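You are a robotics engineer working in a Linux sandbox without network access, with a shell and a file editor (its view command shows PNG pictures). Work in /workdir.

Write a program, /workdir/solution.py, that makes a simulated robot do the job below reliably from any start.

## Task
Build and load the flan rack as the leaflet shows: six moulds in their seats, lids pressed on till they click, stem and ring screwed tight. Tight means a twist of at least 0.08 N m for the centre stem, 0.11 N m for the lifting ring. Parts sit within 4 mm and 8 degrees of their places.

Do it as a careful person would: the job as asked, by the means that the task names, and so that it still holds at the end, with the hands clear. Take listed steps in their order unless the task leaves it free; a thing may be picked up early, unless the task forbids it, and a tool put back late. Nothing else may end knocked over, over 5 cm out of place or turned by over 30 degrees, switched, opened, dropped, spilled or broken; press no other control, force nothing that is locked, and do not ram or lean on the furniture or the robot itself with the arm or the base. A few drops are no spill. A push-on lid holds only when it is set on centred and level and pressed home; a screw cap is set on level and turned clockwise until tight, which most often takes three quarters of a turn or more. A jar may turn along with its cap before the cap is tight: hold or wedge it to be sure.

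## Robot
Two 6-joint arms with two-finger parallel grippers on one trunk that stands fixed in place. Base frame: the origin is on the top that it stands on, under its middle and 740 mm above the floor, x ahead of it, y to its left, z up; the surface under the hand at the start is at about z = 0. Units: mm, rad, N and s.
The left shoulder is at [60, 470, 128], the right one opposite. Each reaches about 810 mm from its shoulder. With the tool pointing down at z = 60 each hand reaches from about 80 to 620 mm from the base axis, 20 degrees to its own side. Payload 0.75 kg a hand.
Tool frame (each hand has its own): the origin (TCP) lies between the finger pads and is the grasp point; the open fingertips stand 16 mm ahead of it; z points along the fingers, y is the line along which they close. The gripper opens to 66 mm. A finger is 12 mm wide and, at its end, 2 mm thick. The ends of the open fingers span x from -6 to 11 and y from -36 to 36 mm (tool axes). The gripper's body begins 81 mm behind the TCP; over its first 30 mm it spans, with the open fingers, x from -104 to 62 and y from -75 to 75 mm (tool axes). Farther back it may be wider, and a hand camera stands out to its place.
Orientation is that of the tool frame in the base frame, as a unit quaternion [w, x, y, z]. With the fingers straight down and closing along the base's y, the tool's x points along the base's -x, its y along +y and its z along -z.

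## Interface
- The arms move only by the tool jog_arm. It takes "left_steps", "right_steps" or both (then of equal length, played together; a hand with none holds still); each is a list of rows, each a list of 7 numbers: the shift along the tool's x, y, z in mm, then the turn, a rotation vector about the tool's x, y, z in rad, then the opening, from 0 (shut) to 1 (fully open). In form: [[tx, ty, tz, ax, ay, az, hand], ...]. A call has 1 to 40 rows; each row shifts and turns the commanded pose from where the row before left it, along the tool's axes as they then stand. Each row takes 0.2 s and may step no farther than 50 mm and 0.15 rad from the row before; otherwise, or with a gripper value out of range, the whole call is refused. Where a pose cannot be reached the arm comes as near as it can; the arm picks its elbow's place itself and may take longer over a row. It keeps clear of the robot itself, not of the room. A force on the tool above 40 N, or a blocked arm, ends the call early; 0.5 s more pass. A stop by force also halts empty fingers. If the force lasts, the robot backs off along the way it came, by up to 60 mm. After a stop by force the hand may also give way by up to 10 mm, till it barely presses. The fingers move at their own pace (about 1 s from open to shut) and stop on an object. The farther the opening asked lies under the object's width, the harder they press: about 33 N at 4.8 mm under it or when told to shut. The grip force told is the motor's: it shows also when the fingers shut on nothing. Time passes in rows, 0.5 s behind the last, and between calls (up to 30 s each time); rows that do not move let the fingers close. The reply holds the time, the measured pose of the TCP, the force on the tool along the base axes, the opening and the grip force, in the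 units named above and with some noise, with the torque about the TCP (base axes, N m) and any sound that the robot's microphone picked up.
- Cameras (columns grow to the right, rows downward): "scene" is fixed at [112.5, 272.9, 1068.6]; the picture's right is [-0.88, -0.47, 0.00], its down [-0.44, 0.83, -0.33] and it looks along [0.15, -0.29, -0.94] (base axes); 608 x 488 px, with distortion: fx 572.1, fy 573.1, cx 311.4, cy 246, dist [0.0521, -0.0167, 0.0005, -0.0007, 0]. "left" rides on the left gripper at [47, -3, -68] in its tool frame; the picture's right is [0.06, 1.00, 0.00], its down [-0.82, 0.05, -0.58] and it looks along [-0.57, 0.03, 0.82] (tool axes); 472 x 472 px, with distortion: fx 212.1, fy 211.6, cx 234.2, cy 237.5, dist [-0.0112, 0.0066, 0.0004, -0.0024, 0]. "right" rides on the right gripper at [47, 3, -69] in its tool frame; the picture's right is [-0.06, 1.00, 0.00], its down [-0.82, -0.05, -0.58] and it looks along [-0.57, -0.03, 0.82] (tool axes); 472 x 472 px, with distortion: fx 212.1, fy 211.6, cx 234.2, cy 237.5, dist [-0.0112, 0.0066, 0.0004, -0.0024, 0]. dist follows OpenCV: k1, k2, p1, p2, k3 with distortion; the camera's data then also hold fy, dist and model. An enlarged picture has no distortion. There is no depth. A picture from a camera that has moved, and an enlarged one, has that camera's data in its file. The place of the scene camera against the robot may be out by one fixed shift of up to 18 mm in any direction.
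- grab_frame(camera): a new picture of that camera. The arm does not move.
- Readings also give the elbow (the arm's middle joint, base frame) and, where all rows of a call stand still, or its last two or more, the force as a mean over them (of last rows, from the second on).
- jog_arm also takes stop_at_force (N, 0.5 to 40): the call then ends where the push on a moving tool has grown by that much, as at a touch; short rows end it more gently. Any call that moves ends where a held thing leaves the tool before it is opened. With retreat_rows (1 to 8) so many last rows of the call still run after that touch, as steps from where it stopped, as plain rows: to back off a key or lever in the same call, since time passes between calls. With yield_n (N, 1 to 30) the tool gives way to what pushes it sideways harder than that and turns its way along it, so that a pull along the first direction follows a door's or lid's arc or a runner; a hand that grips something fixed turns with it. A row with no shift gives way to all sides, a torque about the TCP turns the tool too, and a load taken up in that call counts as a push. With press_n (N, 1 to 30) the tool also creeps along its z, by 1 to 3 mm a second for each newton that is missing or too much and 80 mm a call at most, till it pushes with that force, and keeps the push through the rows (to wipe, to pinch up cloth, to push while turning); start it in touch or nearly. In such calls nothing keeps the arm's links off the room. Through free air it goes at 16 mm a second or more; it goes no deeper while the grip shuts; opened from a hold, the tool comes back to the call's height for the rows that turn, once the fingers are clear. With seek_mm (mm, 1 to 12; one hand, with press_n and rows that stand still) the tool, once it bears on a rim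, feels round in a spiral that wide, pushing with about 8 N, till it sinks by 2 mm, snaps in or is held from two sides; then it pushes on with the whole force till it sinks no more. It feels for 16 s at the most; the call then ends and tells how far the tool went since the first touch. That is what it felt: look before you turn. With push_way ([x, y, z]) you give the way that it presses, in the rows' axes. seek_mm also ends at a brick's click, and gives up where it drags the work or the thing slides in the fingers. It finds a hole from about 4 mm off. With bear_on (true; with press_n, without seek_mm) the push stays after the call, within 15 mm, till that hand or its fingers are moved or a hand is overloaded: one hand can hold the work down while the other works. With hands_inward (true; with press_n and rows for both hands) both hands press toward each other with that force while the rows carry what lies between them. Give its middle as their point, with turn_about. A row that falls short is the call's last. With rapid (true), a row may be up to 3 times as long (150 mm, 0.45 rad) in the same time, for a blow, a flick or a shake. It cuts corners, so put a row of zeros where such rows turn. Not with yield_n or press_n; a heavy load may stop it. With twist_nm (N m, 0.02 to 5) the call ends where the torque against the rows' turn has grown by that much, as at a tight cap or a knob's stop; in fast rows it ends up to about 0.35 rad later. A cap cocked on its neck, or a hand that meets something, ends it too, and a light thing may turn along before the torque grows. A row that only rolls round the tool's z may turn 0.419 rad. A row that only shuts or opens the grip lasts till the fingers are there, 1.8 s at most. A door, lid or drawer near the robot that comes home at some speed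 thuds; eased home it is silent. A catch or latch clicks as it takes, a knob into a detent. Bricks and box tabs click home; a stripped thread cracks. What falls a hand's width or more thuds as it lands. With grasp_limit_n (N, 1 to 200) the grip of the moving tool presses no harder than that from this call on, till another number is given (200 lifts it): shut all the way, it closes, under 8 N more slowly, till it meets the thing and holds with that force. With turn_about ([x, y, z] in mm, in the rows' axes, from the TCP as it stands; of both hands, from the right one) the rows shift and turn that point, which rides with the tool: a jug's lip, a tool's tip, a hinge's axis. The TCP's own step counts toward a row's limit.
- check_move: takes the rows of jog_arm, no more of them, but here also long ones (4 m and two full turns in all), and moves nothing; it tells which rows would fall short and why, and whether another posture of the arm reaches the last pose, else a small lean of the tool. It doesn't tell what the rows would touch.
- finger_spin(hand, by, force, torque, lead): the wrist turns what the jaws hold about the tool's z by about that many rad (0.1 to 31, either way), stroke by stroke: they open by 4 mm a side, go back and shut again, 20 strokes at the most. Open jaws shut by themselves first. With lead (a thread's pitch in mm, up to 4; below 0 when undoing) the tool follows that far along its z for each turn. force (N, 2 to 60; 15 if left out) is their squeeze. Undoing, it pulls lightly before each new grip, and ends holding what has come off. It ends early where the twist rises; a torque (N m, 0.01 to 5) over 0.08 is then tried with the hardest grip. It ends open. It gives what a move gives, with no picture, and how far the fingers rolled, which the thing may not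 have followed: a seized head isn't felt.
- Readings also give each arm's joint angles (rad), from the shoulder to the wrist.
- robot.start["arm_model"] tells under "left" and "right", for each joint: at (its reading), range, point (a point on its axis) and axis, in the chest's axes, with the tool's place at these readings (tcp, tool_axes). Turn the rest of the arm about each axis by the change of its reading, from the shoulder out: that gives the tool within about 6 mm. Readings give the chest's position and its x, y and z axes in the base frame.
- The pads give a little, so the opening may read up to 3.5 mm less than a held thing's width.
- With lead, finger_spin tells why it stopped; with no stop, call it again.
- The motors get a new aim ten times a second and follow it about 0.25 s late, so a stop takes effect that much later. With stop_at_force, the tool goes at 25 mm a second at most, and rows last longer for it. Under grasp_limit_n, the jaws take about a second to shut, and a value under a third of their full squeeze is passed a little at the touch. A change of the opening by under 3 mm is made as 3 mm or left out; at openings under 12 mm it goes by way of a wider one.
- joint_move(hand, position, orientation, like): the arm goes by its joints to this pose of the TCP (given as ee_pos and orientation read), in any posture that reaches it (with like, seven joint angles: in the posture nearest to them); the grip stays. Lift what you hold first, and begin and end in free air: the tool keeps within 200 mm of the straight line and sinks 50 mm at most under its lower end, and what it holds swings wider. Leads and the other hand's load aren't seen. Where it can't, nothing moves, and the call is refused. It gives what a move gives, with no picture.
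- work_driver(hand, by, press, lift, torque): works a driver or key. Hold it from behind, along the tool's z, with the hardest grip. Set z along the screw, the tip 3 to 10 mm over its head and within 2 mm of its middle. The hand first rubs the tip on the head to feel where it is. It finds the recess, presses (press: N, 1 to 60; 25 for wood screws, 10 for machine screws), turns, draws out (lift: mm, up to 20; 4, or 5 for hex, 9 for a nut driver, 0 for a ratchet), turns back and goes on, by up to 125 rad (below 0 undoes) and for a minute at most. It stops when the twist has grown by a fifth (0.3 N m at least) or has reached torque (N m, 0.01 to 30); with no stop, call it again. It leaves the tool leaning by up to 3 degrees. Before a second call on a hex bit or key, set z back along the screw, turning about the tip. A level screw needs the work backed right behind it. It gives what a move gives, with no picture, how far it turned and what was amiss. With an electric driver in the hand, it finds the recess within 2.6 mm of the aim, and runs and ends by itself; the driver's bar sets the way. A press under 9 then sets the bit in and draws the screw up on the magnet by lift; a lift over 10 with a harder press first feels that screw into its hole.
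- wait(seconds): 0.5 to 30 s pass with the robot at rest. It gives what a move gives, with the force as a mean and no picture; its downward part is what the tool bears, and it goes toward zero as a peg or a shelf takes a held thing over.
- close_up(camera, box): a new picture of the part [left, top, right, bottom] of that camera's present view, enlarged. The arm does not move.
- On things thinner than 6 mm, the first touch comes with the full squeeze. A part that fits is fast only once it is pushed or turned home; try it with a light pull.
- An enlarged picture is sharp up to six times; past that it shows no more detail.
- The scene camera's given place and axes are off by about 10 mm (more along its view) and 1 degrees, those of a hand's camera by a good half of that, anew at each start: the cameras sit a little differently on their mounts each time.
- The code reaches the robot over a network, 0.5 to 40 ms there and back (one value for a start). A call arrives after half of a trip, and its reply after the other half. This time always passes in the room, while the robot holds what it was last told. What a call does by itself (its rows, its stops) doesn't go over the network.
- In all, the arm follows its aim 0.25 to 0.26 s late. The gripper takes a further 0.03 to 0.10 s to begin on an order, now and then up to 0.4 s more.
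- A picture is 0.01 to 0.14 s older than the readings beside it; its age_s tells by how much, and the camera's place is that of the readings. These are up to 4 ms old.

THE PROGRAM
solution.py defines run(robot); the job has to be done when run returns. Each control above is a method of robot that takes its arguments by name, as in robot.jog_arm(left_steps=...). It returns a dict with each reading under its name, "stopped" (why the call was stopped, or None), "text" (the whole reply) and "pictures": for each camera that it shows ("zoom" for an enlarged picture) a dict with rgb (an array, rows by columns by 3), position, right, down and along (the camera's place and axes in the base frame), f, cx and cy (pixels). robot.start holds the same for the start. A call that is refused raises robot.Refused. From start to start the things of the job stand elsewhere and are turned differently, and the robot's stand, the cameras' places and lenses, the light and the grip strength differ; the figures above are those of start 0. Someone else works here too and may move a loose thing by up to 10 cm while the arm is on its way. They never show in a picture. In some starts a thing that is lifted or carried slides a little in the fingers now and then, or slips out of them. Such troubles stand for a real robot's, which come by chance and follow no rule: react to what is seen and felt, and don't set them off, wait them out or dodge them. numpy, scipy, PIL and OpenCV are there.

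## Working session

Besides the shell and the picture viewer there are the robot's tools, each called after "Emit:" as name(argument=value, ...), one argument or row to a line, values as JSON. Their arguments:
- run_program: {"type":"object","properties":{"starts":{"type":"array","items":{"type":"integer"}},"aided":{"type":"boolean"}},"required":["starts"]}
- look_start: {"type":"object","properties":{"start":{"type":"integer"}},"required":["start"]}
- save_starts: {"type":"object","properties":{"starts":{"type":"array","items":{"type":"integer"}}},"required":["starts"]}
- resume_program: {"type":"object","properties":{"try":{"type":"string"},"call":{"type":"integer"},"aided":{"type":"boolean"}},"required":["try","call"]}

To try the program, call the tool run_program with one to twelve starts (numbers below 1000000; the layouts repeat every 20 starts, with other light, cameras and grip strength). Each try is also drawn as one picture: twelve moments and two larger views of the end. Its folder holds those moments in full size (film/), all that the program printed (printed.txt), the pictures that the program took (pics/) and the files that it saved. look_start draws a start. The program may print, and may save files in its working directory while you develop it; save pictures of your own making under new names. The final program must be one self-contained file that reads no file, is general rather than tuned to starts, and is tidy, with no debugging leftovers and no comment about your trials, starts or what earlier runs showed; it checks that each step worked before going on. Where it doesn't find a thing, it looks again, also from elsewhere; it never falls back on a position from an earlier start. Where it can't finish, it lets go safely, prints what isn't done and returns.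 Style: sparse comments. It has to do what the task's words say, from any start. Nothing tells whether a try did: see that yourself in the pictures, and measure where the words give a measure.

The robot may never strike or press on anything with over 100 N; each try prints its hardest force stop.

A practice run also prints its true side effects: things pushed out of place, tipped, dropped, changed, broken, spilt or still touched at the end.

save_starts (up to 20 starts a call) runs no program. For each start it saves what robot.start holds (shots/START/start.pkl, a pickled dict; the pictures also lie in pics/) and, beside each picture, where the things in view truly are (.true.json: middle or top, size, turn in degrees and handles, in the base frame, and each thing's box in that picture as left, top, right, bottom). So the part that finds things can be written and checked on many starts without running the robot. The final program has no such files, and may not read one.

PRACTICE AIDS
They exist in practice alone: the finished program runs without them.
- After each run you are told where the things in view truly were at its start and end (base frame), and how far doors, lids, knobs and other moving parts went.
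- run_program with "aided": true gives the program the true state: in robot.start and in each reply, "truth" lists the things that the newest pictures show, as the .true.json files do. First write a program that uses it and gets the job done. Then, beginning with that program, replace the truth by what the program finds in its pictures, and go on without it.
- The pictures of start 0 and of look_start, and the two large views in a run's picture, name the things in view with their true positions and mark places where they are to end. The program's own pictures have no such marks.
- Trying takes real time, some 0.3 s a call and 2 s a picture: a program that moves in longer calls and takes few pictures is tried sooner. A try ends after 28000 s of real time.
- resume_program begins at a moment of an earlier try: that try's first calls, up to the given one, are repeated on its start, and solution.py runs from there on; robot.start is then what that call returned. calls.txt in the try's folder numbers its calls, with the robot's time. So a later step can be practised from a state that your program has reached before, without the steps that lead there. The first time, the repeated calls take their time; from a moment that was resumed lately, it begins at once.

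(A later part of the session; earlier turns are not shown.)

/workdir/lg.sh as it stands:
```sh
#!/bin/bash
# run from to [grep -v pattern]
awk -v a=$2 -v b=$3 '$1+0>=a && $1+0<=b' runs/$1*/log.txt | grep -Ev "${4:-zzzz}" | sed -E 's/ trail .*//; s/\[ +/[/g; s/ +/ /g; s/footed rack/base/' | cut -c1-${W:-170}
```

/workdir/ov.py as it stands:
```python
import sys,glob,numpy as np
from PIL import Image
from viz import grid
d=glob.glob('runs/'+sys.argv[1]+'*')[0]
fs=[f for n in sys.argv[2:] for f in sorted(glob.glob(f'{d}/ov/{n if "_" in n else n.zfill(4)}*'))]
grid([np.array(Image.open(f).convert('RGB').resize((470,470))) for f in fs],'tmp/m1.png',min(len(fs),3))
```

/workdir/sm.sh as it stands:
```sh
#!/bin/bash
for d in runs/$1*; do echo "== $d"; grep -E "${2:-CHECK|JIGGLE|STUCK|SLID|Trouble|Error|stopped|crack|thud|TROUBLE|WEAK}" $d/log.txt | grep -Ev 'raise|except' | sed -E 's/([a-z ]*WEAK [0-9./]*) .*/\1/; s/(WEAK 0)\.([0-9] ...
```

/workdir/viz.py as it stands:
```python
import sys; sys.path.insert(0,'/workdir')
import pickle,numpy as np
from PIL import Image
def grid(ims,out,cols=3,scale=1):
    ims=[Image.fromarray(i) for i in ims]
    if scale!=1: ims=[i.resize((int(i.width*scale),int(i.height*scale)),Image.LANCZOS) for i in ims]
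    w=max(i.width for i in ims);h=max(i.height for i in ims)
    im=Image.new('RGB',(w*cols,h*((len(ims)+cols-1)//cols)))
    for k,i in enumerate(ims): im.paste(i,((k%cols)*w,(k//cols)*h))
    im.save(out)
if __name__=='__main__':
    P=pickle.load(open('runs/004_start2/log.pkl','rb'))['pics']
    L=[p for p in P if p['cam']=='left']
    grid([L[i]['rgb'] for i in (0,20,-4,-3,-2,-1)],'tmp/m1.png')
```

Emit:
run_program(
  starts=[2,3,4,6,8,9,111,112,114,115,116,117],
)

```text
start 2: the program ran to its end; ended at 1418 s after 896 calls; force stops 0; side effects: none; picture: runs/027_start2/film.png
truly, at the start (base frame, mm): footed flan rack middle [261.0, 39.0, 15.0], turned 83.0 degrees; pillar middle [285.0, 240.0, 47.0], turned -90.0 degrees; pillar middle [375.0, 240.0, 47.0], turned -90.0 degrees; pillar middle [465.0, 240.0, 47.0], turned -90.0 degrees; upper flan rack middle [458.0, -74.0, 20.0], turned -93.0 degrees; flan mould middle [275.0, 430.0, 28.0], turned 6.0 degrees; flan mould middle [272.0, 308.0, 28.0], turned -45.0 degrees; flan mould middle [375.0, 415.0, 28.0], turned -90.0 degrees; flan mould middle [375.0, 327.0, 28.0], turned -90.0 degrees; flan mould middle [470.0, 415.0, 28.0], turned -90.0 degrees; flan mould middle [470.0, 327.0, 28.0], turned -90.0 degrees; stem sleeve middle [532.0, -197.0, 17.0], turned -147.0 degrees; mould lid middle [299.0, -338.0, 19.0], turned -86.0 degrees; mould lid middle [159.0, -192.0, 11.0], turned 115.0 degrees; mould lid middle [394.0, -331.0, 19.0], turned -86.0 degrees; mould lid middle [381.0, -438.0, 19.0], turned -119.0 degrees
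truly, at the end (base frame, mm): footed flan rack middle [205.0, 2.0, 15.0], turned 90.0 degrees; pillar middle [239.0, 61.0, 54.0], turned 165.0 degrees; pillar middle [135.0, 2.0, 54.0], turned 3.0 degrees; pillar middle [238.0, -58.0, 54.0], turned -74.0 degrees; upper flan rack middle [205.0, 2.0, 96.0], turned -31.0 degrees; mould lid middle [251.0, 0.0, 62.0], turned -154.0 degrees; mould lid middle [182.0, -39.0, 134.0], turned -45.0 degrees; mould lid middle [183.0, 42.0, 134.0], turned 40.0 degrees; mould lid middle [252.0, 0.0, 134.0], turned -87.0 degrees; lifting ring middle [205.0, 2.0, 168.0], turned 57.0 degrees; flan rack board middle [394.0, -339.0, 9.0], turned -86.0 degrees; flan rack board middle [375.0, 335.0, 4.0], turned -90.0 degrees; cork trivet middle [457.0, -74.0, 4.0], turned -93.0 degrees
the lid is not where it was: looking again
DONE

start 3: the program ran to its end; ended at 1287 s after 826 calls; force stops 0; side effects: none; picture: runs/027_start3/film.png
truly, at the start (base frame, mm): footed flan rack middle [279.0, -85.0, 15.0], turned 175.0 degrees; pillar middle [285.0, 240.0, 47.0], turned -90.0 degrees; pillar middle [375.0, 240.0, 47.0], turned -90.0 degrees; pillar middle [465.0, 240.0, 47.0], turned -90.0 degrees; upper flan rack middle [465.0, -87.0, 20.0], turned -87.0 degrees; flan mould middle [298.0, 406.0, 28.0], turned 46.0 degrees; flan mould middle [262.0, 312.0, 28.0], turned 57.0 degrees; flan mould middle [375.0, 415.0, 28.0], turned -90.0 degrees; flan mould middle [375.0, 327.0, 28.0], turned -90.0 degrees; flan mould middle [470.0, 415.0, 28.0], turned -90.0 degrees; flan mould middle [470.0, 327.0, 28.0], turned -90.0 degrees; stem sleeve middle [447.0, -211.0, 25.0], turned -25.0 degrees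; mould lid middle [136.0, -216.0, 11.0], turned 173.0 degrees; mould lid middle [280.0, -397.0, 19.0], turned -90.0 degrees; mould lid middle [375.0, -307.0, 19.0], turned -90.0 degrees; mould lid middle [415.0, -438.0, 17.0], turned 143.0 degrees
truly, at the end (base frame, mm): footed flan rack middle [213.0, 0.0, 15.0], turned -150.0 degrees; pillar middle [249.0, 59.0, 54.0], turned 164.0 degrees; pillar middle [145.0, 0.0, 54.0], turned -135.0 degrees; upper flan rack middle [213.0, 0.0, 96.0], turned -30.0 degrees; stem sleeve middle [214.0, 0.0, 125.0], turned 15.0 degrees; mould lid middle [260.0, -1.0, 62.0], turned -105.0 degrees; mould lid middle [191.0, -41.0, 62.0], turned 15.0 degrees; mould lid middle [191.0, 40.0, 62.0], turned 151.0 degrees; mould lid middle [189.0, -39.0, 134.0], turned -144.0 degrees; mould lid middle [259.0, 0.0, 134.0], turned 44.0 degrees; mould lid middle [190.0, 40.0, 134.0], turned -166.0 degrees; centre stem middle [213.0, 0.0, 85.0], turned -44.0 degrees; lifting ring middle [213.0, 0.0, 168.0], turned -169.0 degrees; flan rack board middle [375.0, -315.0, 9.0], turned -90.0 degrees; flan rack board middle [375.0, 335.0, 4.0], turned -90.0 degrees; cork trivet middle [465.0, -88.0, 4.0], turned -87.0 degrees
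the sleeve is not where it was: looking again
DONE

start 4: the program ran to its end; ended at 1617 s after 992 calls; force stops 0; side effects: none; picture: runs/027_start4/film.png
truly, at the start (base frame, mm): footed flan rack middle [263.0, 147.0, 15.0], turned -82.0 degrees; pillar middle [235.0, 290.0, 47.0], turned -90.0 degrees; pillar middle [325.0, 290.0, 47.0], turned -90.0 degrees; pillar middle [415.0, 290.0, 47.0], turned -90.0 degrees; upper flan rack middle [374.0, -40.0, 20.0], turned -85.0 degrees; flan mould middle [212.0, 451.0, 28.0], turned 175.0 degrees; flan mould middle [230.0, 377.0, 28.0], turned -90.0 degrees; flan mould middle [325.0, 465.0, 28.0], turned -90.0 degrees; flan mould middle [325.0, 377.0, 28.0], turned -90.0 degrees; flan mould middle [420.0, 465.0, 28.0], turned -90.0 degrees; flan mould middle [420.0, 377.0, 28.0], turned -90.0 degrees; stem sleeve middle [447.0, -324.0, 25.0], turned -130.0 degrees; mould lid middle [253.0, -256.0, 19.0], turned -91.0 degrees; mould lid middle [250.0, -346.0, 19.0], turned -91.0 degrees; mould lid middle [347.0, -258.0, 19.0], turned -91.0 degrees; mould lid middle [338.0, -381.0, 19.0], turned 25.0 degrees
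truly, at the end (base frame, mm): footed flan rack middle [185.0, 0.0, 15.0], turned -30.0 degrees; pillar middle [219.0, 60.0, 55.0], turned -150.0 degrees; pillar middle [277.0, 295.0, 15.0], turned 113.0 degrees; pillar middle [219.0, -59.0, 55.0], turned -137.0 degrees; upper flan rack middle [184.0, 0.0, 94.0], turned -30.0 degrees; flan mould middle [212.0, 451.0, 28.0], turned 175.0 degrees; flan mould middle [325.0, 465.0, 28.0], turned -90.0 degrees; flan mould middle [162.0, -39.0, 36.0], turned -30.0 degrees; flan mould middle [420.0, 465.0, 28.0], turned -90.0 degrees; flan mould middle [230.0, 0.0, 36.0], turned -2.0 degrees; stem sleeve middle [185.0, 1.0, 124.0], turned -96.0 degrees; mould lid middle [162.0, 42.0, 62.0], turned -138.0 degrees; mould lid middle [162.0, -39.0, 62.0], turned -60.0 degrees; mould lid middle [230.0, 0.0, 62.0], turned 70.0 degrees; mould lid middle [338.0, -381.0, 19.0], turned 25.0 degrees; mould lid middle [442.0, -261.0, 19.0], turned -91.0 degrees
the pillar is not where it was: looking again
the pillar is not where it was: looking again
the ring is not in its place: looking again
the ring is not where it was: looking again
the fingers missed the mould: looking again
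the fingers missed the mould: looking again
the fingers missed the mould: looking again
the fingers missed the mould: looking again
the fingers missed the mould: looking again
the fingers missed the mould: looking again
core.Trouble: the fingers missed the mould

start 6: the program ran to its end; ended at 1449 s after 907 calls; force stops 0; side effects: none; picture: runs/027_start6/film.png
truly, at the start (base frame, mm): footed flan rack middle [286.0, 25.0, 15.0], turned -76.0 degrees; pillar middle [285.0, 240.0, 47.0], turned -90.0 degrees; pillar middle [375.0, 240.0, 47.0], turned -90.0 degrees; pillar middle [465.0, 240.0, 47.0], turned -90.0 degrees; upper flan rack middle [468.0, -62.0, 20.0], turned -88.0 degrees; flan mould middle [280.0, 415.0, 28.0], turned -90.0 degrees; flan mould middle [298.0, 341.0, 28.0], turned -104.0 degrees; flan mould middle [375.0, 415.0, 28.0], turned -90.0 degrees; flan mould middle [375.0, 327.0, 28.0], turned -90.0 degrees; flan mould middle [470.0, 415.0, 28.0], turned -90.0 degrees; flan mould middle [470.0, 327.0, 28.0], turned -90.0 degrees; stem sleeve middle [422.0, -226.0, 25.0], turned -151.0 degrees; mould lid middle [271.0, -303.0, 19.0], turned -89.0 degrees; mould lid middle [271.0, -423.0, 19.0], turned -115.0 degrees; mould lid middle [438.0, -314.0, 19.0], turned -91.0 degrees; mould lid middle [406.0, -402.0, 19.0], turned 157.0 degrees
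truly, at the end (base frame, mm): footed flan rack middle [212.0, -8.0, 15.0], turned -33.0 degrees; pillar middle [249.0, 51.0, 55.0], turned 149.0 degrees; pillar middle [143.0, -5.0, 55.0], turned -1.0 degrees; pillar middle [244.0, -69.0, 55.0], turned -166.0 degrees; upper flan rack middle [212.0, -8.0, 96.0], turned -32.0 degrees; flan mould middle [189.0, 33.0, 108.0], turned -151.0 degrees; flan mould middle [190.0, 34.0, 36.0], turned -91.0 degrees; flan mould middle [185.0, -49.0, 108.0], turned 137.0 degrees; flan mould middle [258.0, -11.0, 108.0], turned 178.0 degrees; stem sleeve middle [212.0, -8.0, 125.0], turned -121.0 degrees; mould lid middle [258.0, -11.0, 134.0], turned 3.0 degrees; mould lid middle [190.0, 34.0, 62.0], turned -126.0 degrees; mould lid middle [189.0, 33.0, 134.0], turned -128.0 degrees; mould lid middle [185.0, -49.0, 134.0], turned 172.0 degrees; lifting ring middle [212.0, -8.0, 168.0], turned -176.0 degrees; flan rack board middle [366.0, -310.0, 9.0], turned -89.0 degrees
the mould is not where it was: looking again
the left arm was stopped: stopped in row 5 (left hand): the held thing left the tool; the commanded pose is now the measured one: looking again
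DONE

start 8: the program ran to its end; ended at 1337 s after 842 calls; force stops 0; side effects: none; picture: runs/027_start8/film.png
truly, at the start (base frame, mm): footed flan rack middle [262.0, 105.0, 15.0], turned 171.0 degrees; pillar middle [285.0, 290.0, 47.0], turned -90.0 degrees; pillar middle [375.0, 290.0, 47.0], turned -90.0 degrees; pillar middle [465.0, 290.0, 47.0], turned -90.0 degrees; upper flan rack middle [464.0, -22.0, 20.0], turned -94.0 degrees; flan mould middle [280.0, 465.0, 28.0], turned -90.0 degrees; flan mould middle [280.0, 377.0, 28.0], turned -90.0 degrees; flan mould middle [375.0, 465.0, 28.0], turned -90.0 degrees; flan mould middle [375.0, 377.0, 28.0], turned -90.0 degrees; flan mould middle [470.0, 465.0, 28.0], turned -90.0 degrees; flan mould middle [470.0, 377.0, 28.0], turned -90.0 degrees; stem sleeve middle [342.0, -143.0, 25.0], turned -123.0 degrees; mould lid middle [275.0, -249.0, 19.0], turned -88.0 degrees; mould lid middle [278.0, -385.0, 17.0], turned -37.0 degrees; mould lid middle [356.0, -280.0, 19.0], turned 21.0 degrees; mould lid middle [385.0, -374.0, 18.0], turned 75.0 degrees
truly, at the end (base frame, mm): footed flan rack middle [212.0, -5.0, 15.0], turned -151.0 degrees; pillar middle [247.0, 54.0, 54.0], turned 150.0 degrees; pillar middle [143.0, -4.0, 54.0], turned 0.0 degrees; pillar middle [245.0, -65.0, 54.0], turned -74.0 degrees; upper flan rack middle [212.0, -6.0, 96.0], turned -31.0 degrees; flan mould middle [188.0, -45.0, 108.0], turned -91.0 degrees; flan mould middle [188.0, 35.0, 36.0], turned -143.0 degrees; flan mould middle [258.0, -7.0, 108.0], turned 30.0 degrees; flan mould middle [189.0, 34.0, 108.0], turned -75.0 degrees; flan mould middle [259.0, -6.0, 36.0],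 turned -2.0 degrees; stem sleeve middle [212.0, -5.0, 125.0], turned -93.0 degrees; mould lid middle [189.0, -44.0, 62.0], turned -117.0 degrees; mould lid middle [189.0, 34.0, 134.0], turned -23.0 degrees; mould lid middle [188.0, 35.0, 62.0], turned -69.0 degrees; mould lid middle [188.0, -45.0, 134.0], turned 150.0 degrees; mould lid middle [259.0, -6.0, 62.0], turned 62.0 degrees
the mould is not where it was: looking again
DONE

start 9: the program ran to its end; ended at 1416 s after 793 calls; force stops 0; side effects: fl mould3 is still touched; picture: runs/027_start9/film.png
truly, at the start (base frame, mm): footed flan rack middle [286.0, 42.0, 15.0], turned -70.0 degrees; pillar middle [285.0, 240.0, 47.0], turned -90.0 degrees; pillar middle [375.0, 240.0, 47.0], turned -90.0 degrees; pillar middle [465.0, 240.0, 47.0], turned -90.0 degrees; upper flan rack middle [460.0, -80.0, 20.0], turned -90.0 degrees; flan mould middle [292.0, 431.0, 28.0], turned 34.0 degrees; flan mould middle [375.0, 415.0, 28.0], turned -90.0 degrees; flan mould middle [375.0, 327.0, 28.0], turned -90.0 degrees; flan mould middle [470.0, 415.0, 28.0], turned -90.0 degrees; flan mould middle [470.0, 327.0, 28.0], turned -90.0 degrees; stem sleeve middle [420.0, -187.0, 17.0], turned -66.0 degrees; mould lid middle [158.0, -237.0, 11.0], turned -174.0 degrees; mould lid middle [280.0, -397.0, 19.0], turned -90.0 degrees; mould lid middle [375.0, -307.0, 19.0], turned -90.0 degrees; mould lid middle [375.0, -397.0, 19.0], turned -90.0 degrees; mould lid middle [470.0, -307.0, 19.0], turned -90.0 degrees
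truly, at the end (base frame, mm): footed flan rack middle [193.0, 12.0, 15.0], turned -32.0 degrees; pillar middle [285.0, 240.0, 47.0], turned -90.0 degrees; pillar middle [375.0, 240.0, 47.0], turned -90.0 degrees; pillar middle [465.0, 240.0, 47.0], turned -90.0 degrees; upper flan rack middle [460.0, -80.0, 20.0], turned -90.0 degrees; flan mould middle [292.0, 431.0, 28.0], turned 34.0 degrees; flan mould middle [171.0, 53.0, 36.0], turned 153.0 degrees; flan mould middle [392.0, 425.0, 28.0], turned -97.0 degrees; flan mould middle [181.0, -17.0, 64.0], turned 151.0 degrees; flan mould middle [470.0, 415.0, 28.0], turned -90.0 degrees; flan mould middle [470.0, 327.0, 28.0], turned -90.0 degrees; stem sleeve middle [420.0, -187.0, 17.0], turned -66.0 degrees; mould lid middle [158.0, -237.0, 11.0], turned -174.0 degrees; mould lid middle [280.0, -397.0, 19.0], turned -90.0 degrees; mould lid middle [375.0, -307.0, 19.0], turned -90.0 degrees; mould lid middle [375.0, -397.0, 19.0], turned -90.0 degrees
the footed rack is not where it was: looking again
the left arm was stopped: stopped in row 6 (left hand): the held thing left the tool; the commanded pose is now the measured one: looking again
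the left arm can't get there: looking again
the mould doesn't go into its place: looking again
the left arm can't get there: looking again
the left arm can't get there: looking again
the left arm can't get there: looking again
core.Trouble: the mould doesn't go into its place

start 111: the program ran to its end; ended at 1112 s after 459 calls; force stops 0; side effects: none; picture: runs/027_start111/film.png
truly, at the start (base frame, mm): footed flan rack middle [239.0, 85.0, 15.0], turned -91.0 degrees; pillar middle [235.0, 290.0, 47.0], turned -90.0 degrees; pillar middle [325.0, 290.0, 47.0], turned -90.0 degrees; pillar middle [415.0, 290.0, 47.0], turned -90.0 degrees; upper flan rack middle [410.0, -30.0, 20.0], turned -90.0 degrees; flan mould middle [236.0, 473.0, 28.0], turned -4.0 degrees; flan mould middle [230.0, 377.0, 28.0], turned -90.0 degrees; flan mould middle [325.0, 465.0, 28.0], turned -90.0 degrees; flan mould middle [325.0, 377.0, 28.0], turned -90.0 degrees; flan mould middle [420.0, 465.0, 28.0], turned -90.0 degrees; flan mould middle [420.0, 377.0, 28.0], turned -90.0 degrees; stem sleeve middle [467.0, -127.0, 9.0], turned -3.0 degrees; mould lid middle [64.0, -191.0, 11.0], turned -91.0 degrees; mould lid middle [239.0, -339.0, 19.0], turned -92.0 degrees; mould lid middle [375.0, -261.0, 19.0], turned 155.0 degrees; mould lid middle [328.0, -362.0, 19.0], turned 50.0 degrees
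truly, at the end (base frame, mm): footed flan rack middle [214.0, -3.0, 15.0], turned -151.0 degrees; pillar middle [235.0, 290.0, 47.0], turned -90.0 degrees; pillar middle [325.0, 290.0, 47.0], turned -90.0 degrees; pillar middle [415.0, 290.0, 47.0], turned -90.0 degrees; upper flan rack middle [410.0, -30.0, 20.0], turned -90.0 degrees; flan mould middle [236.0, 473.0, 28.0], turned -4.0 degrees; flan mould middle [112.0, 238.0, 24.0], turned -137.0 degrees; flan mould middle [325.0, 465.0, 28.0], turned -90.0 degrees; flan mould middle [325.0, 377.0, 28.0], turned -90.0 degrees; flan mould middle [420.0, 465.0, 28.0], turned -90.0 degrees; flan mould middle [420.0, 377.0, 28.0], turned -90.0 degrees; mould lid middle [64.0, -191.0, 11.0], turned -91.0 degrees; mould lid middle [239.0, -339.0, 19.0], turned -92.0 degrees; mould lid middle [375.0, -261.0, 19.0], turned 155.0 degrees; mould lid middle [328.0, -362.0, 19.0], turned 50.0 degrees; mould lid middle [353.0, -169.0, 19.0], turned -34.0 degrees
the left arm was stopped: INJECTED: the held thing left the tool: looking again
the left arm can't get there: looking again
the left arm can't get there: looking again
the left arm can't get there: looking again
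the left arm can't get there: looking again
the left arm can't get there: looking again
core.Trouble: the left arm can't get there

start 112: the program ran to its end; ended at 1481 s after 1090 calls; force stops 0; side effects: none; picture: runs/027_start112/film.png
truly, at the start (base frame, mm): footed flan rack middle [223.0, 84.0, 15.0], turned -8.0 degrees; pillar middle [235.0, 240.0, 47.0], turned -90.0 degrees; pillar middle [325.0, 240.0, 47.0], turned -90.0 degrees; pillar middle [415.0, 240.0, 47.0], turned -90.0 degrees; upper flan rack middle [419.0, -40.0, 20.0], turned -94.0 degrees; flan mould middle [230.0, 415.0, 28.0], turned -90.0 degrees; flan mould middle [245.0, 311.0, 28.0], turned 175.0 degrees; flan mould middle [325.0, 415.0, 28.0], turned -90.0 degrees; flan mould middle [325.0, 327.0, 28.0], turned -90.0 degrees; flan mould middle [420.0, 415.0, 28.0], turned -90.0 degrees; flan mould middle [420.0, 327.0, 28.0], turned -90.0 degrees; stem sleeve middle [496.0, -207.0, 9.0], turned 92.0 degrees; mould lid middle [235.0, -296.0, 19.0], turned -123.0 degrees; mould lid middle [230.0, -397.0, 19.0], turned -90.0 degrees; mould lid middle [325.0, -307.0, 19.0], turned -90.0 degrees; mould lid middle [348.0, -398.0, 19.0], turned 165.0 degrees
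truly, at the end (base frame, mm): footed flan rack middle [218.0, -2.0, 15.0], turned -30.0 degrees; pillar middle [149.0, -2.0, 55.0], turned -133.0 degrees; pillar middle [252.0, -62.0, 55.0], turned 145.0 degrees; upper flan rack middle [219.0, -2.0, 96.0], turned -31.0 degrees; flan mould middle [230.0, 415.0, 28.0], turned -90.0 degrees; flan mould middle [325.0, 415.0, 28.0], turned -90.0 degrees; flan mould middle [195.0, -42.0, 36.0], turned -10.0 degrees; flan mould middle [420.0, 415.0, 28.0], turned -90.0 degrees; flan mould middle [265.0, -3.0, 36.0], turned 15.0 degrees; stem sleeve middle [218.0, -2.0, 125.0], turned 60.0 degrees; mould lid middle [195.0, -42.0, 62.0], turned -77.0 degrees; mould lid middle [230.0, -397.0, 19.0], turned -90.0 degrees; mould lid middle [265.0, -3.0, 62.0], turned 71.0 degrees; mould lid middle [348.0, -398.0, 19.0], turned 165.0 degrees; mould lid middle [195.0, 38.0, 62.0], turned -18.0 degrees; mould lid middle [458.0, -434.0, 16.0], turned -152.0 degrees
the left arm was stopped: INJECTED: the held thing left the tool: looking again
the left arm was stopped: INJECTED: the held thing left the tool: looking again
the pillar slipped: looking again
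the right arm was stopped: INJECTED: the held thing left the tool: looking again
the right arm was stopped: INJECTED: the held thing left the tool: looking again
not to be found: ring: looking again
not to be found: ring: looking again
not to be found: ring: looking again
not to be found: ring: looking again
not to be found: ring: looking again
core.Trouble: not to be found: ring

start 114: the program ran to its end; ended at 1487 s after 933 calls; force stops 0; side effects: none; picture: runs/027_start114/film.png
truly, at the start (base frame, mm): footed flan rack middle [260.0, -38.0, 15.0], turned -76.0 degrees; pillar middle [285.0, 240.0, 47.0], turned -90.0 degrees; pillar middle [375.0, 240.0, 47.0], turned -90.0 degrees; pillar middle [465.0, 240.0, 47.0], turned -90.0 degrees; upper flan rack middle [458.0, -52.0, 20.0], turned -88.0 degrees; flan mould middle [280.0, 415.0, 28.0], turned -90.0 degrees; flan mould middle [274.0, 308.0, 28.0], turned 101.0 degrees; flan mould middle [375.0, 415.0, 28.0], turned -90.0 degrees; flan mould middle [375.0, 327.0, 28.0], turned -90.0 degrees; flan mould middle [470.0, 415.0, 28.0], turned -90.0 degrees; flan mould middle [470.0, 327.0, 28.0], turned -90.0 degrees; stem sleeve middle [419.0, -256.0, 25.0], turned 176.0 degrees; mould lid middle [278.0, -271.0, 19.0], turned 171.0 degrees; mould lid middle [280.0, -397.0, 19.0], turned -90.0 degrees; mould lid middle [367.0, -323.0, 19.0], turned 7.0 degrees; mould lid middle [375.0, -397.0, 19.0], turned -90.0 degrees
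truly, at the end (base frame, mm): footed flan rack middle [221.0, 6.0, 15.0], turned -32.0 degrees; pillar middle [258.0, 64.0, 54.0], turned 163.0 degrees; pillar middle [153.0, 8.0, 54.0], turned -8.0 degrees; pillar middle [254.0, -55.0, 54.0], turned 28.0 degrees; upper flan rack middle [221.0, 5.0, 96.0], turned -153.0 degrees; flan mould middle [268.0, 3.0, 108.0], turned 85.0 degrees; flan mould middle [200.0, 47.0, 36.0], turned 66.0 degrees; flan mould middle [200.0, 46.0, 108.0], turned -61.0 degrees; flan mould middle [197.0, -33.0, 108.0], turned 127.0 degrees; stem sleeve middle [221.0, 6.0, 125.0], turned 173.0 degrees; mould lid middle [200.0, 46.0, 134.0], turned -100.0 degrees; mould lid middle [268.0, 3.0, 134.0], turned 72.0 degrees; mould lid middle [200.0, 47.0, 62.0], turned -145.0 degrees; mould lid middle [196.0, -33.0, 134.0], turned -31.0 degrees; lifting ring middle [221.0, 6.0, 168.0], turned 46.0 degrees; flan rack board middle [375.0, -315.0, 9.0], turned -90.0 degrees
the left arm was stopped: INJECTED: the held thing left the tool: looking again
the left arm was stopped: stopped in row 5 (left hand): the held thing left the tool; the commanded pose is now the measured one: looking again
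the right arm was stopped: INJECTED: the held thing left the tool: looking again
the left arm was stopped: INJECTED: the held thing left the tool: looking again
the left arm was stopped: INJECTED: the held thing left the tool: looking again
DONE

start 115: the program ran to its end; ended at 1020 s after 623 calls; force stops 0; side effects: fl stem is still touched; picture: runs/027_start115/film.png
truly, at the start (base frame, mm): footed flan rack middle [320.0, 124.0, 15.0], turned -87.0 degrees; pillar middle [281.0, 277.0, 47.0], turned -86.0 degrees; pillar middle [371.0, 283.0, 47.0], turned -86.0 degrees; pillar middle [461.0, 289.0, 47.0], turned -86.0 degrees; upper flan rack middle [421.0, -49.0, 20.0], turned -103.0 degrees; flan mould middle [265.0, 451.0, 28.0], turned -86.0 degrees; flan mould middle [270.0, 363.0, 28.0], turned -86.0 degrees; flan mould middle [359.0, 457.0, 28.0], turned -86.0 degrees; flan mould middle [365.0, 370.0, 28.0], turned -86.0 degrees; flan mould middle [454.0, 464.0, 28.0], turned -86.0 degrees; flan mould middle [460.0, 376.0, 28.0], turned -86.0 degrees; stem sleeve middle [442.0, -219.0, 25.0], turned 130.0 degrees; mould lid middle [146.0, -174.0, 11.0], turned -116.0 degrees; mould lid middle [284.0, -365.0, 19.0], turned -92.0 degrees; mould lid middle [382.0, -278.0, 19.0], turned -92.0 degrees; mould lid middle [357.0, -374.0, 19.0], turned 92.0 degrees
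truly, at the end (base frame, mm): footed flan rack middle [206.0, 16.0, 32.0], turned -26.0 degrees; pillar middle [236.0, 77.0, 73.0], turned 161.0 degrees; pillar middle [321.0, 108.0, 7.0], turned -146.0 degrees; pillar middle [461.0, 289.0, 47.0], turned -86.0 degrees; upper flan rack middle [421.0, -49.0, 20.0], turned -103.0 degrees; flan mould middle [265.0, 451.0, 28.0], turned -86.0 degrees; flan mould middle [142.0, 308.0, 25.0], turned 145.0 degrees; flan mould middle [186.0, -26.0, 52.0], turned -26.0 degrees; flan mould middle [454.0, 464.0, 28.0], turned -86.0 degrees; flan mould middle [253.0, 18.0, 53.0], turned 27.0 degrees; stem sleeve middle [442.0, -219.0, 25.0], turned 130.0 degrees; mould lid middle [253.0, 17.0, 78.0], turned -49.0 degrees; mould lid middle [186.0, -27.0, 77.0], turned 13.0 degrees; mould lid middle [153.0, 330.0, 30.0], turned -10.0 degrees; mould lid middle [357.0, -374.0, 19.0], turned 92.0 degrees; mould lid middle [477.0, -281.0, 19.0], turned -92.0 degrees
the mould is not where it was: looking again
the left arm was stopped: INJECTED: the held thing left the tool: looking again
the left arm was stopped: INJECTED: the held thing left the tool: looking again
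the left arm was stopped: INJECTED: the held thing left the tool: looking again
the pillar slipped: looking again
the left arm was stopped: INJECTED: the held thing left the tool: looking again
the pillar slipped: looking again
the pillar slipped: looking again
core.Trouble: the pillar slipped

start 116: the program ran to its end; ended at 532 s after 318 calls; force stops 0; side effects: none; picture: runs/027_start116/film.png
truly, at the start (base frame, mm): footed flan rack middle [317.0, 90.0, 15.0], turned -90.0 degrees; pillar middle [285.0, 240.0, 47.0], turned -90.0 degrees; pillar middle [375.0, 240.0, 47.0], turned -90.0 degrees; pillar middle [465.0, 240.0, 47.0], turned -90.0 degrees; upper flan rack middle [460.0, -80.0, 20.0], turned -90.0 degrees; flan mould middle [280.0, 415.0, 28.0], turned -90.0 degrees; flan mould middle [266.0, 341.0, 28.0], turned -65.0 degrees; flan mould middle [375.0, 415.0, 28.0], turned -90.0 degrees; flan mould middle [375.0, 327.0, 28.0], turned -90.0 degrees; flan mould middle [470.0, 415.0, 28.0], turned -90.0 degrees; flan mould middle [470.0, 327.0, 28.0], turned -90.0 degrees; stem sleeve middle [452.0, -214.0, 25.0], turned -133.0 degrees; mould lid middle [325.0, -206.0, 19.0], turned 172.0 degrees; mould lid middle [276.0, -427.0, 17.0], turned 99.0 degrees; mould lid middle [377.0, -299.0, 19.0], turned -93.0 degrees; mould lid middle [373.0, -389.0, 19.0], turned -93.0 degrees
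truly, at the end (base frame, mm): 
the left arm was stopped: INJECTED: the held thing left the tool: looking again
min() iterable argument is empty: looking again
min() iterable argument is empty: looking again
min() iterable argument is empty: looking again
min() iterable argument is empty: looking again
min() iterable argument is empty: looking again
ValueError: min() iterable argument is empty

start 117: the program ran to its end; ended at 968 s after 466 calls; force stops 0; side effects: none; picture: runs/027_start117/film.png
truly, at the start (base frame, mm): footed flan rack middle [217.0, 83.0, 15.0], turned -99.0 degrees; pillar middle [228.0, 285.0, 47.0], turned -89.0 degrees; pillar middle [318.0, 286.0, 47.0], turned -89.0 degrees; pillar middle [408.0, 288.0, 47.0], turned -89.0 degrees; upper flan rack middle [418.0, 17.0, 20.0], turned -92.0 degrees; flan mould middle [229.0, 472.0, 28.0], turned 47.0 degrees; flan mould middle [221.0, 372.0, 28.0], turned -89.0 degrees; flan mould middle [315.0, 461.0, 28.0], turned -89.0 degrees; flan mould middle [316.0, 373.0, 28.0], turned -89.0 degrees; flan mould middle [410.0, 463.0, 28.0], turned -89.0 degrees; flan mould middle [411.0, 375.0, 28.0], turned -89.0 degrees; stem sleeve middle [367.0, -136.0, 17.0], turned -138.0 degrees; mould lid middle [119.0, -169.0, 11.0], turned 58.0 degrees; mould lid middle [236.0, -359.0, 19.0], turned -88.0 degrees; mould lid middle [328.0, -267.0, 19.0], turned -88.0 degrees; mould lid middle [331.0, -357.0, 19.0], turned -88.0 degrees
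truly, at the end (base frame, mm): footed flan rack middle [211.0, 0.0, 15.0], turned -151.0 degrees; pillar middle [228.0, 285.0, 47.0], turned -89.0 degrees; pillar middle [318.0, 286.0, 47.0], turned -89.0 degrees; pillar middle [408.0, 288.0, 47.0], turned -89.0 degrees; upper flan rack middle [418.0, 17.0, 20.0], turned -92.0 degrees; flan mould middle [229.0, 472.0, 28.0], turned 47.0 degrees; flan mould middle [186.0, 384.0, 32.0], turned -122.0 degrees; flan mould middle [315.0, 461.0, 28.0], turned -89.0 degrees; flan mould middle [316.0, 373.0, 28.0], turned -89.0 degrees; flan mould middle [410.0, 463.0, 28.0], turned -89.0 degrees; flan mould middle [411.0, 375.0, 28.0], turned -89.0 degrees; stem sleeve middle [367.0, -136.0, 17.0], turned -138.0 degrees; mould lid middle [119.0, -169.0, 11.0], turned 58.0 degrees; mould lid middle [236.0, -359.0, 19.0], turned -88.0 degrees; mould lid middle [328.0, -267.0, 19.0], turned -88.0 degrees; mould lid middle [331.0, -357.0, 19.0], turned -88.0 degrees
the left arm was stopped: INJECTED: the held thing left the tool: looking again
the left arm can't get there: looking again
the left arm can't get there: looking again
the left arm can't get there: looking again
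the left arm can't get there: looking again
the left arm can't get there: looking again
core.Trouble: the left arm can't get there
```

```bash
cd /workdir; awk 'NR%8==1' tmp/mon.txt | head -20; pkill -f "seq 1 200"; for s in 2 3 4 6 8 9 114; do ./sm.sh 027_start$s\$ 2>/dev/null >/dev/null; done; sed -i 's|for d in runs/$1\*; do|for d in runs/$1; do|' sm.sh; sed -i 's|runs/$1\*/log.txt|runs/$1/log.txt|' lg.sh; sed -i "s|glob.glob('runs/'+sys.argv\[1\]+'\*')\[0\]|'runs/'+sys.argv[1]|" ov.py; for s in 2 3 4 6 8 9; do ./sm.sh 027_start$s 'JIGGLE|STUCK|Trouble|Error|crack|thud|TROUBLE|CHECKPOINT (pillars|ring|lids2)' | cut -c1-900; done
```

```text
00:23 385 0.16 0 0
00:31 1819 0.38 12 1678
00:39 1805 3.10 12 3655
00:47 1798 2.03 12 5885
00:55 1524 0.89 12 7436
01:03 771 0.34 12 9095
== runs/027_start2
 309 STUCK lid [-0.1 -0.3 3.8]; 317 STUCK lid [0.8 -0.3 4.1]; 331 STUCK lid [0.1 0.2 4.1]; 474 <pillars>766; 524 STUCK upper rack [-2.8 -1.1 16.6]; 711 <ring>1142; 838 TROUBLE Trouble('the lid is not where it was'); 889 <lids2>1408;
== runs/027_start3
 421 <pillars>677; 474 TROUBLE Trouble('the sleeve is not where it was'); 664 <ring>1042; 819 <lids2>1276;
== runs/027_start4
 402 TROUBLE Trouble('the pillar is not where it was'); 426 TROUBLE Trouble('the pillar is not where it was'); 471 <pillars>761; 491 STUCK upper rack [-2.1 -1.1 58.1]; 501 STUCK upper rack [0.8 0.3 58.1]; 513 STUCK upper rack [-0.9 0.3 58.0]; 523 STUCK upper rack [0.8 -0.7 58.3]; 532 STUCK upper rack [-0.4 0.7 58.0]; 606 STUCK ring [1.5 -0.1 6.9]; 615 STUCK ring [-1.0 -0.2 6.6]; 626 STUCK ring [-0.3 1.0 6.2]; 637 STUCK ring [0.5 -1.0 6.5]; 648 STUCK ring [0.9 0.4 6.5]; 657 STUCK ring [-0.2 -2.6 6.4]; 666 STUCK ring [0.4 1.8 7.1]; 677 STUCK ring [-0.8 1.0 6.5]; 687 STUCK ring [2.1 -0.6 5.3]; 708 TROUBLE Trouble('the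 ring is not in its place'); 715 TROUBLE Trouble('the ring is not where it was'); 891 <ring>1380; 902 TROUBLE Trouble('the fingers missed the mould'); 917 TROUBLE Trouble('the fingers missed the mould'); 932 TROUBLE Trouble('the fingers missed the mould'); 947 TROUBLE Trouble('
== runs/027_start6
 193 TROUBLE Trouble('the mould is not where it was'); 302 STUCK lid [0.3 -0.7 3.1]; 316 STUCK lid [-1.3 1.2 4.1]; 469 <pillars>770; 717 <ring>1161; 746 TROUBLE Trouble('the left arm was stopped: stopped in row 5 (left hand): the held thing left the tool; the commande; 900 <lids2>1438;
== runs/027_start8
 185 TROUBLE Trouble('the mould is not where it was'); 428 <pillars>687; 480 STUCK upper rack [-1.0 0.0 16.0]; 490 STUCK upper rack [1.2 -1.0 58.3]; 535 STUCK sleeve [0.3 -0.5 32.5]; 684 <ring>1099; 835 <lids2>1327;
== runs/027_start9
 89 TROUBLE Trouble('the footed rack is not where it was'); 231 TROUBLE Trouble('the left arm was stopped: stopped in row 6 (left hand): the held thing left the tool; the commande; 282 TROUBLE Trouble("the left arm can't get there"); 322 STUCK mould [10.6 -6.7 12.7]; 338 STUCK mould [8.7 -7.6 10.7]; 355 STUCK mould [10.1 -9.7 6.0]; 369 STUCK mould [5.8 -12.3 10.0]; 384 STUCK mould [6.3 -10.5 12.0]; 399 STUCK mould [5.9 -11.1 11.5]; 416 STUCK mould [2.8 -12.1 12.4]; 437 STUCK mould [3.3 -13.8 12.0]; 453 STUCK mould [2.7 -11.2 17.6]; 467 STUCK mould [6.1 -10.5 14.6]; 491 STUCK mould [7.6 -12.9 5.4]; 508 STUCK mould [2.5 -12.2 10.3]; 510 TROUBLE Trouble("the mould doesn't go into its place"); 534 TROUBLE Trouble("the left arm can't get there"); 558 TROUBLE Trouble("the left arm can't get there"); 581 TROUBLE Trouble("the left arm can't get there"); 621 STUCK mould [10.2 -7.5 8.8]; 639 STUCK
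```

```bash
cd /workdir; ls; wc -l src/*.py core.py; cat solution.py; cat harness.py
```

```text
__pycache__
build.sh
core.py
dev.py
harness.py
kin0.py
lg.sh
lib0.py
mont.py
ov.py
pics
runs
shots
sm.sh
solution.py
src
start0
tmp
vis0.py
viz.py
   101 src/a_base.py
   130 src/b_shape.py
    55 src/c_parts.py
   153 src/d_see.py
   164 src/e_find.py
   107 src/f_chain.py
   179 src/g_arm.py
   149 src/h_cell.py
   211 src/i_eyes.py
   303 src/j_hands.py
   192 src/k_job.py
  1744 core.py
  3488 total
import sys; sys.path.insert(0,'/workdir')
from harness import *
@guarded
def run(robot):
    if 100<=START<200:
        for k in RNG.choice(np.arange(1,22),4,replace=False): PLAN[int(k)]=max(0,RNG.uniform(-.3,.9))
        log('PLAN',PLAN)
    play(Job(Spy(robot)),None,None)
import sys; sys.path.insert(0,'/workdir')
import core, pickle, time, traceback, os, copy
from core import *
np.set_printoptions(precision=1,suppress=True,linewidth=200,floatmode='fixed')
LOG=open('log.txt','w',buffering=1);N=[0];T=[0]
def log(*a): print(f'{N[0]:4d}',*a,file=LOG)
CAP=[1500];DROP=[None];START=int(os.getcwd().split('start')[-1].split('_')[0]) if 'start' in os.getcwd() else 0
RNG=np.random.default_rng(START);PLAN={}
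def inject(f,k):
    key=[a for a in k if a.endswith('_steps')][0];rows=k[key];n=min(int(DROP[0]*len(rows)),len(rows)-1);DROP[0]=None
    w=min(1,(HELD[0]+9)/66);f(**{key:rows[:n]+[rows[n][:6]+[w]]+[[0]*6+[w]]*3});r=f(**{key:[[0]*7]});r=dict(r,stopped='INJECTED: the held thing left the tool');log('INJECT',r[key[:-6]+'_ee_pos'],'row',n,len(rows));return r
HELD=[0]
class Spy:
    def __init__(s,r): s._r=r;s.start=r.start;s.Refused=r.Refused
    def __getattr__(s,n):
        f=getattr(s._r,n)
        def g(**k):
            N[0]+=1
            if N[0]>CAP[0]: raise SystemExit('call cap')
            r=inject(f,k) if n=='jog_arm' and DROP[0] is not None else f(**k)
            if 't' in r:T[0]=r['t']
            if n not in('grab_frame','close_up'):
                h=k.get('hand') or ('left' if 'left_steps' in k else 'right')
                extra=[l for l in r['text'].split('\n') if not l.startswith(('t:','left_','right_','chest','left joints','right joints'))]
                o={a:b for a,b in k.items() if not a.endswith('_steps')}
                if extra or o or r['stopped']: log('  >',n,o,r.get(h+'_ee_pos'),r.get(h+'_ft_force'),r.get(h+'_wrist_torque'),r.get(h+'_opening'),' | '.join(extra)[:400])
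            return r
        return g
def ps(p): return f'{p.p} t{p.tilt/DEG:.1f} y{p.yaw/DEG:.0f}'
core.log=log
LAST=[]
_fit=core.fit_shape
def fit_spy(shape,guess,views,*a,**k):
    f=_fit(shape,guess,views,*a,**k);LAST.append((shape,f,views));del LAST[:-4];return f
core.fit_shape=fit_spy
os.makedirs('ov',exist_ok=True)
def draw(thing,view,tag):
    im=view.rgb.astype(np.uint8).copy()
    for q in outline(thing.shape,thing.pose,view,5)[1]: cv2.circle(im,(int(round(q[0]*8)),int(round(q[1]*8))),6,(0,255,0),-1,shift=3)
    cv2.putText(im,f'{N[0]} {tag} {thing.shape.name}',(5,20),0,.6,(255,0,255),2);cv2.imwrite(f'ov/{N[0]:04d}_{tag}_{thing.shape.name.split()[0]}.jpg',im[...,::-1])
def hook(cls,name,after=None,before=None):
    f=getattr(cls,name)
    def g(s,*a,**k):
        c=before(s,*a,**k) if before else None
        r=f(s,*a,**k)
        if after: after(s,r,c,*a,**k)
        return r
    setattr(cls,name,g)
os.makedirs('vw',exist_ok=True)
def keep(shape,pose,view,tag):
    v=copy.copy(view);v.rgb=cv2.imencode('.png',view.rgb.astype(np.uint8))[1];v.field=None
    with open(f'vw/{N[0]:04d}_{tag}_{shape.name.split()[0]}.pkl','wb') as f:P(f).dump((shape,pose,v))
def log_fit(thing,f,view):
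    d=f.pose.minus(thing.pose);log('refit',thing.shape.name,'' if f.score>.33 else 'WEAK',f'{f.score:.2f}/{f.count}',ps(f.pose),'moved',d[:3],d[3:]/DEG);draw(Thing(thing.shape,f.pose),view,'fit');keep(thing.shape,thing.pose,view,'fit')
core.log_fit=log_fit
def log_held(arm,f,view):
    t=arm.held;L=arm.pose.inv@f.pose;d=L.minus(t.local);log('held',t.shape.name,'' if f.score>.36 else 'WEAK','SLID' if norm(L(UP*GRIPS[t.shape][0])-t.local(UP*GRIPS[t.shape][0]))>2.5 or norm(d[3:])>4*DEG else '',f'{f.score:.2f}/{f.count}','pad',L(UP*GRIPS[t.shape][0]),'axis',L.axis[:2]/DEG,'moved',d[:3],d[3:]/DEG,'open',arm.opening);draw(Thing(t.shape,f.pose),view,'held');keep(t.shape,t.pose,view,'held')
core.log_held=log_held
def a_lower(s,r,c,goal,*a,**k):
    d=s.pose.minus(goal);log('lower',s.side,goal.p,'miss',d[:3],d[3:]/DEG,'trail',s.trail*1000)
hook(Arm,'lift',lambda s,r,c,m,*a,**k:log('lift',s.side,m,'miss',s.pose.p-c-m),lambda s,*a,**k:s.pose.p)
hook(Arm,'lower',a_lower)
hook(Table,'travel',lambda s,r,c,arm,goal,*a,**k:log('travel',arm.side,ps(goal),'miss',arm.pose.p-goal.p,f'room {s.gauge(arm)(arm.pose):.0f} t={T[0]:.0f}'))
hook(Watcher,'survey',lambda s,r,c,arm,*a,**k:log('survey',arm.side,*[f'\n      {t.shape.name} {ps(t.pose)}' for t in s.things if t.shape in STOCK[arm.side] and not t.carrier]))
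hook(Chain,'calibrate',lambda s,r,c,*a,**k:log('calib',r[0].p,r[1].sum(),len(r[1]),s.errors*np.r_[[57.3]*9,[1]*6,[57.3]*3]))
PICKS=[0]
def b_travel(s,arm,goal,*a,**k):
    if arm.held and PICKS[0] in PLAN: DROP[0]=PLAN.pop(PICKS[0]);HELD[0]=GRIPS[arm.held.shape][1]
hook(Table,'travel',None,b_travel)
def b_pick(s,*a,**k): PICKS[0]+=1
hook(Worker,'pick',None,b_pick)
def b_survey(s,arm,views=(),*a,**k):
    if arm.side in s.scenery:
        with open(f'sv_{N[0]}.pkl','wb') as f:P(f).dump((N[0],s))
hook(Watcher,'survey',None,b_survey)
def a_scan(s,r,c,arm,*a,**k):
    if arm.side in s.scenery:
        with open(f'scan_{N[0]}.pkl','wb') as f:P(f).dump((N[0],r))
hook(Watcher,'scan',a_scan)
def v_get(v):
    d=dict(v.__dict__,field=None)
    if d['rgb'].ndim==3:d['rgb']=cv2.imencode('.jpg',d['rgb'],[cv2.IMWRITE_JPEG_QUALITY,97])[1].ravel();d['packed']=1
    return d
def v_set(v,d):
    v.__dict__.update(d)
    if v.__dict__.pop('packed',0):v.rgb=cv2.imdecode(v.rgb,1)
View.__getstate__=v_get;View.__setstate__=v_set
def v_copy(v):
    w=View.__new__(View);w.__dict__.update(v.__dict__);return w
View.__copy__=v_copy
D=[]
hook(Arm,'jog',lambda s,r,c,*a,**k:D.append((s.side,s.aim.copy(),s.q.copy(),r[s.side+'_ft_force'],r[s.side+'_wrist_torque'])))
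SH={k:v for k,v in vars(core).items() if isinstance(v,Shape)}
class P(pickle.Pickler):
    def persistent_id(s,o):
        if isinstance(o,Spy):return 'robot'
        if isinstance(o,Shape):return [k for k,v in SH.items() if v is o][0]
class U(pickle.Unpickler):
    def persistent_load(s,k): return s.robot if k=='robot' else SH[k]
def save(job,name):
    job.left.jog([np.zeros(6)])
    with open(f'ck_{name}.pkl','wb') as f:P(f).dump((N[0],job))
    pickle.dump(D,open('d.pkl','wb'));log('CHECKPOINT',name,f't={T[0]:.0f}')
def load(robot,path):
    u=U(open('/workdir/runs/'+path,'rb'));u.robot=Spy(robot);N[0],job=u.load()
    for t in job.things:t.local=Pose(t.local.p,rot(rotvec(t.local.R)))
    return job
def guarded(f):
    def run(robot):
        try:f(robot)
        except (Exception,SystemExit):
            e=traceback.format_exc();log(e);print(e.split('\n')[-2])
    return run
NAMES='prepare centre stem moulds lids pillars upper sleeve ring moulds2 lids2'.split()
def play(job,after=None,until=None):
    S=list(zip(NAMES,[f for _,f in job.steps()]))
    for n,f in S[NAMES.index(after)+1 if after else 0:NAMES.index(until)+1 if until else None]:
        f();save(job,n)
    if not until: job.finish();print('DONE')
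```

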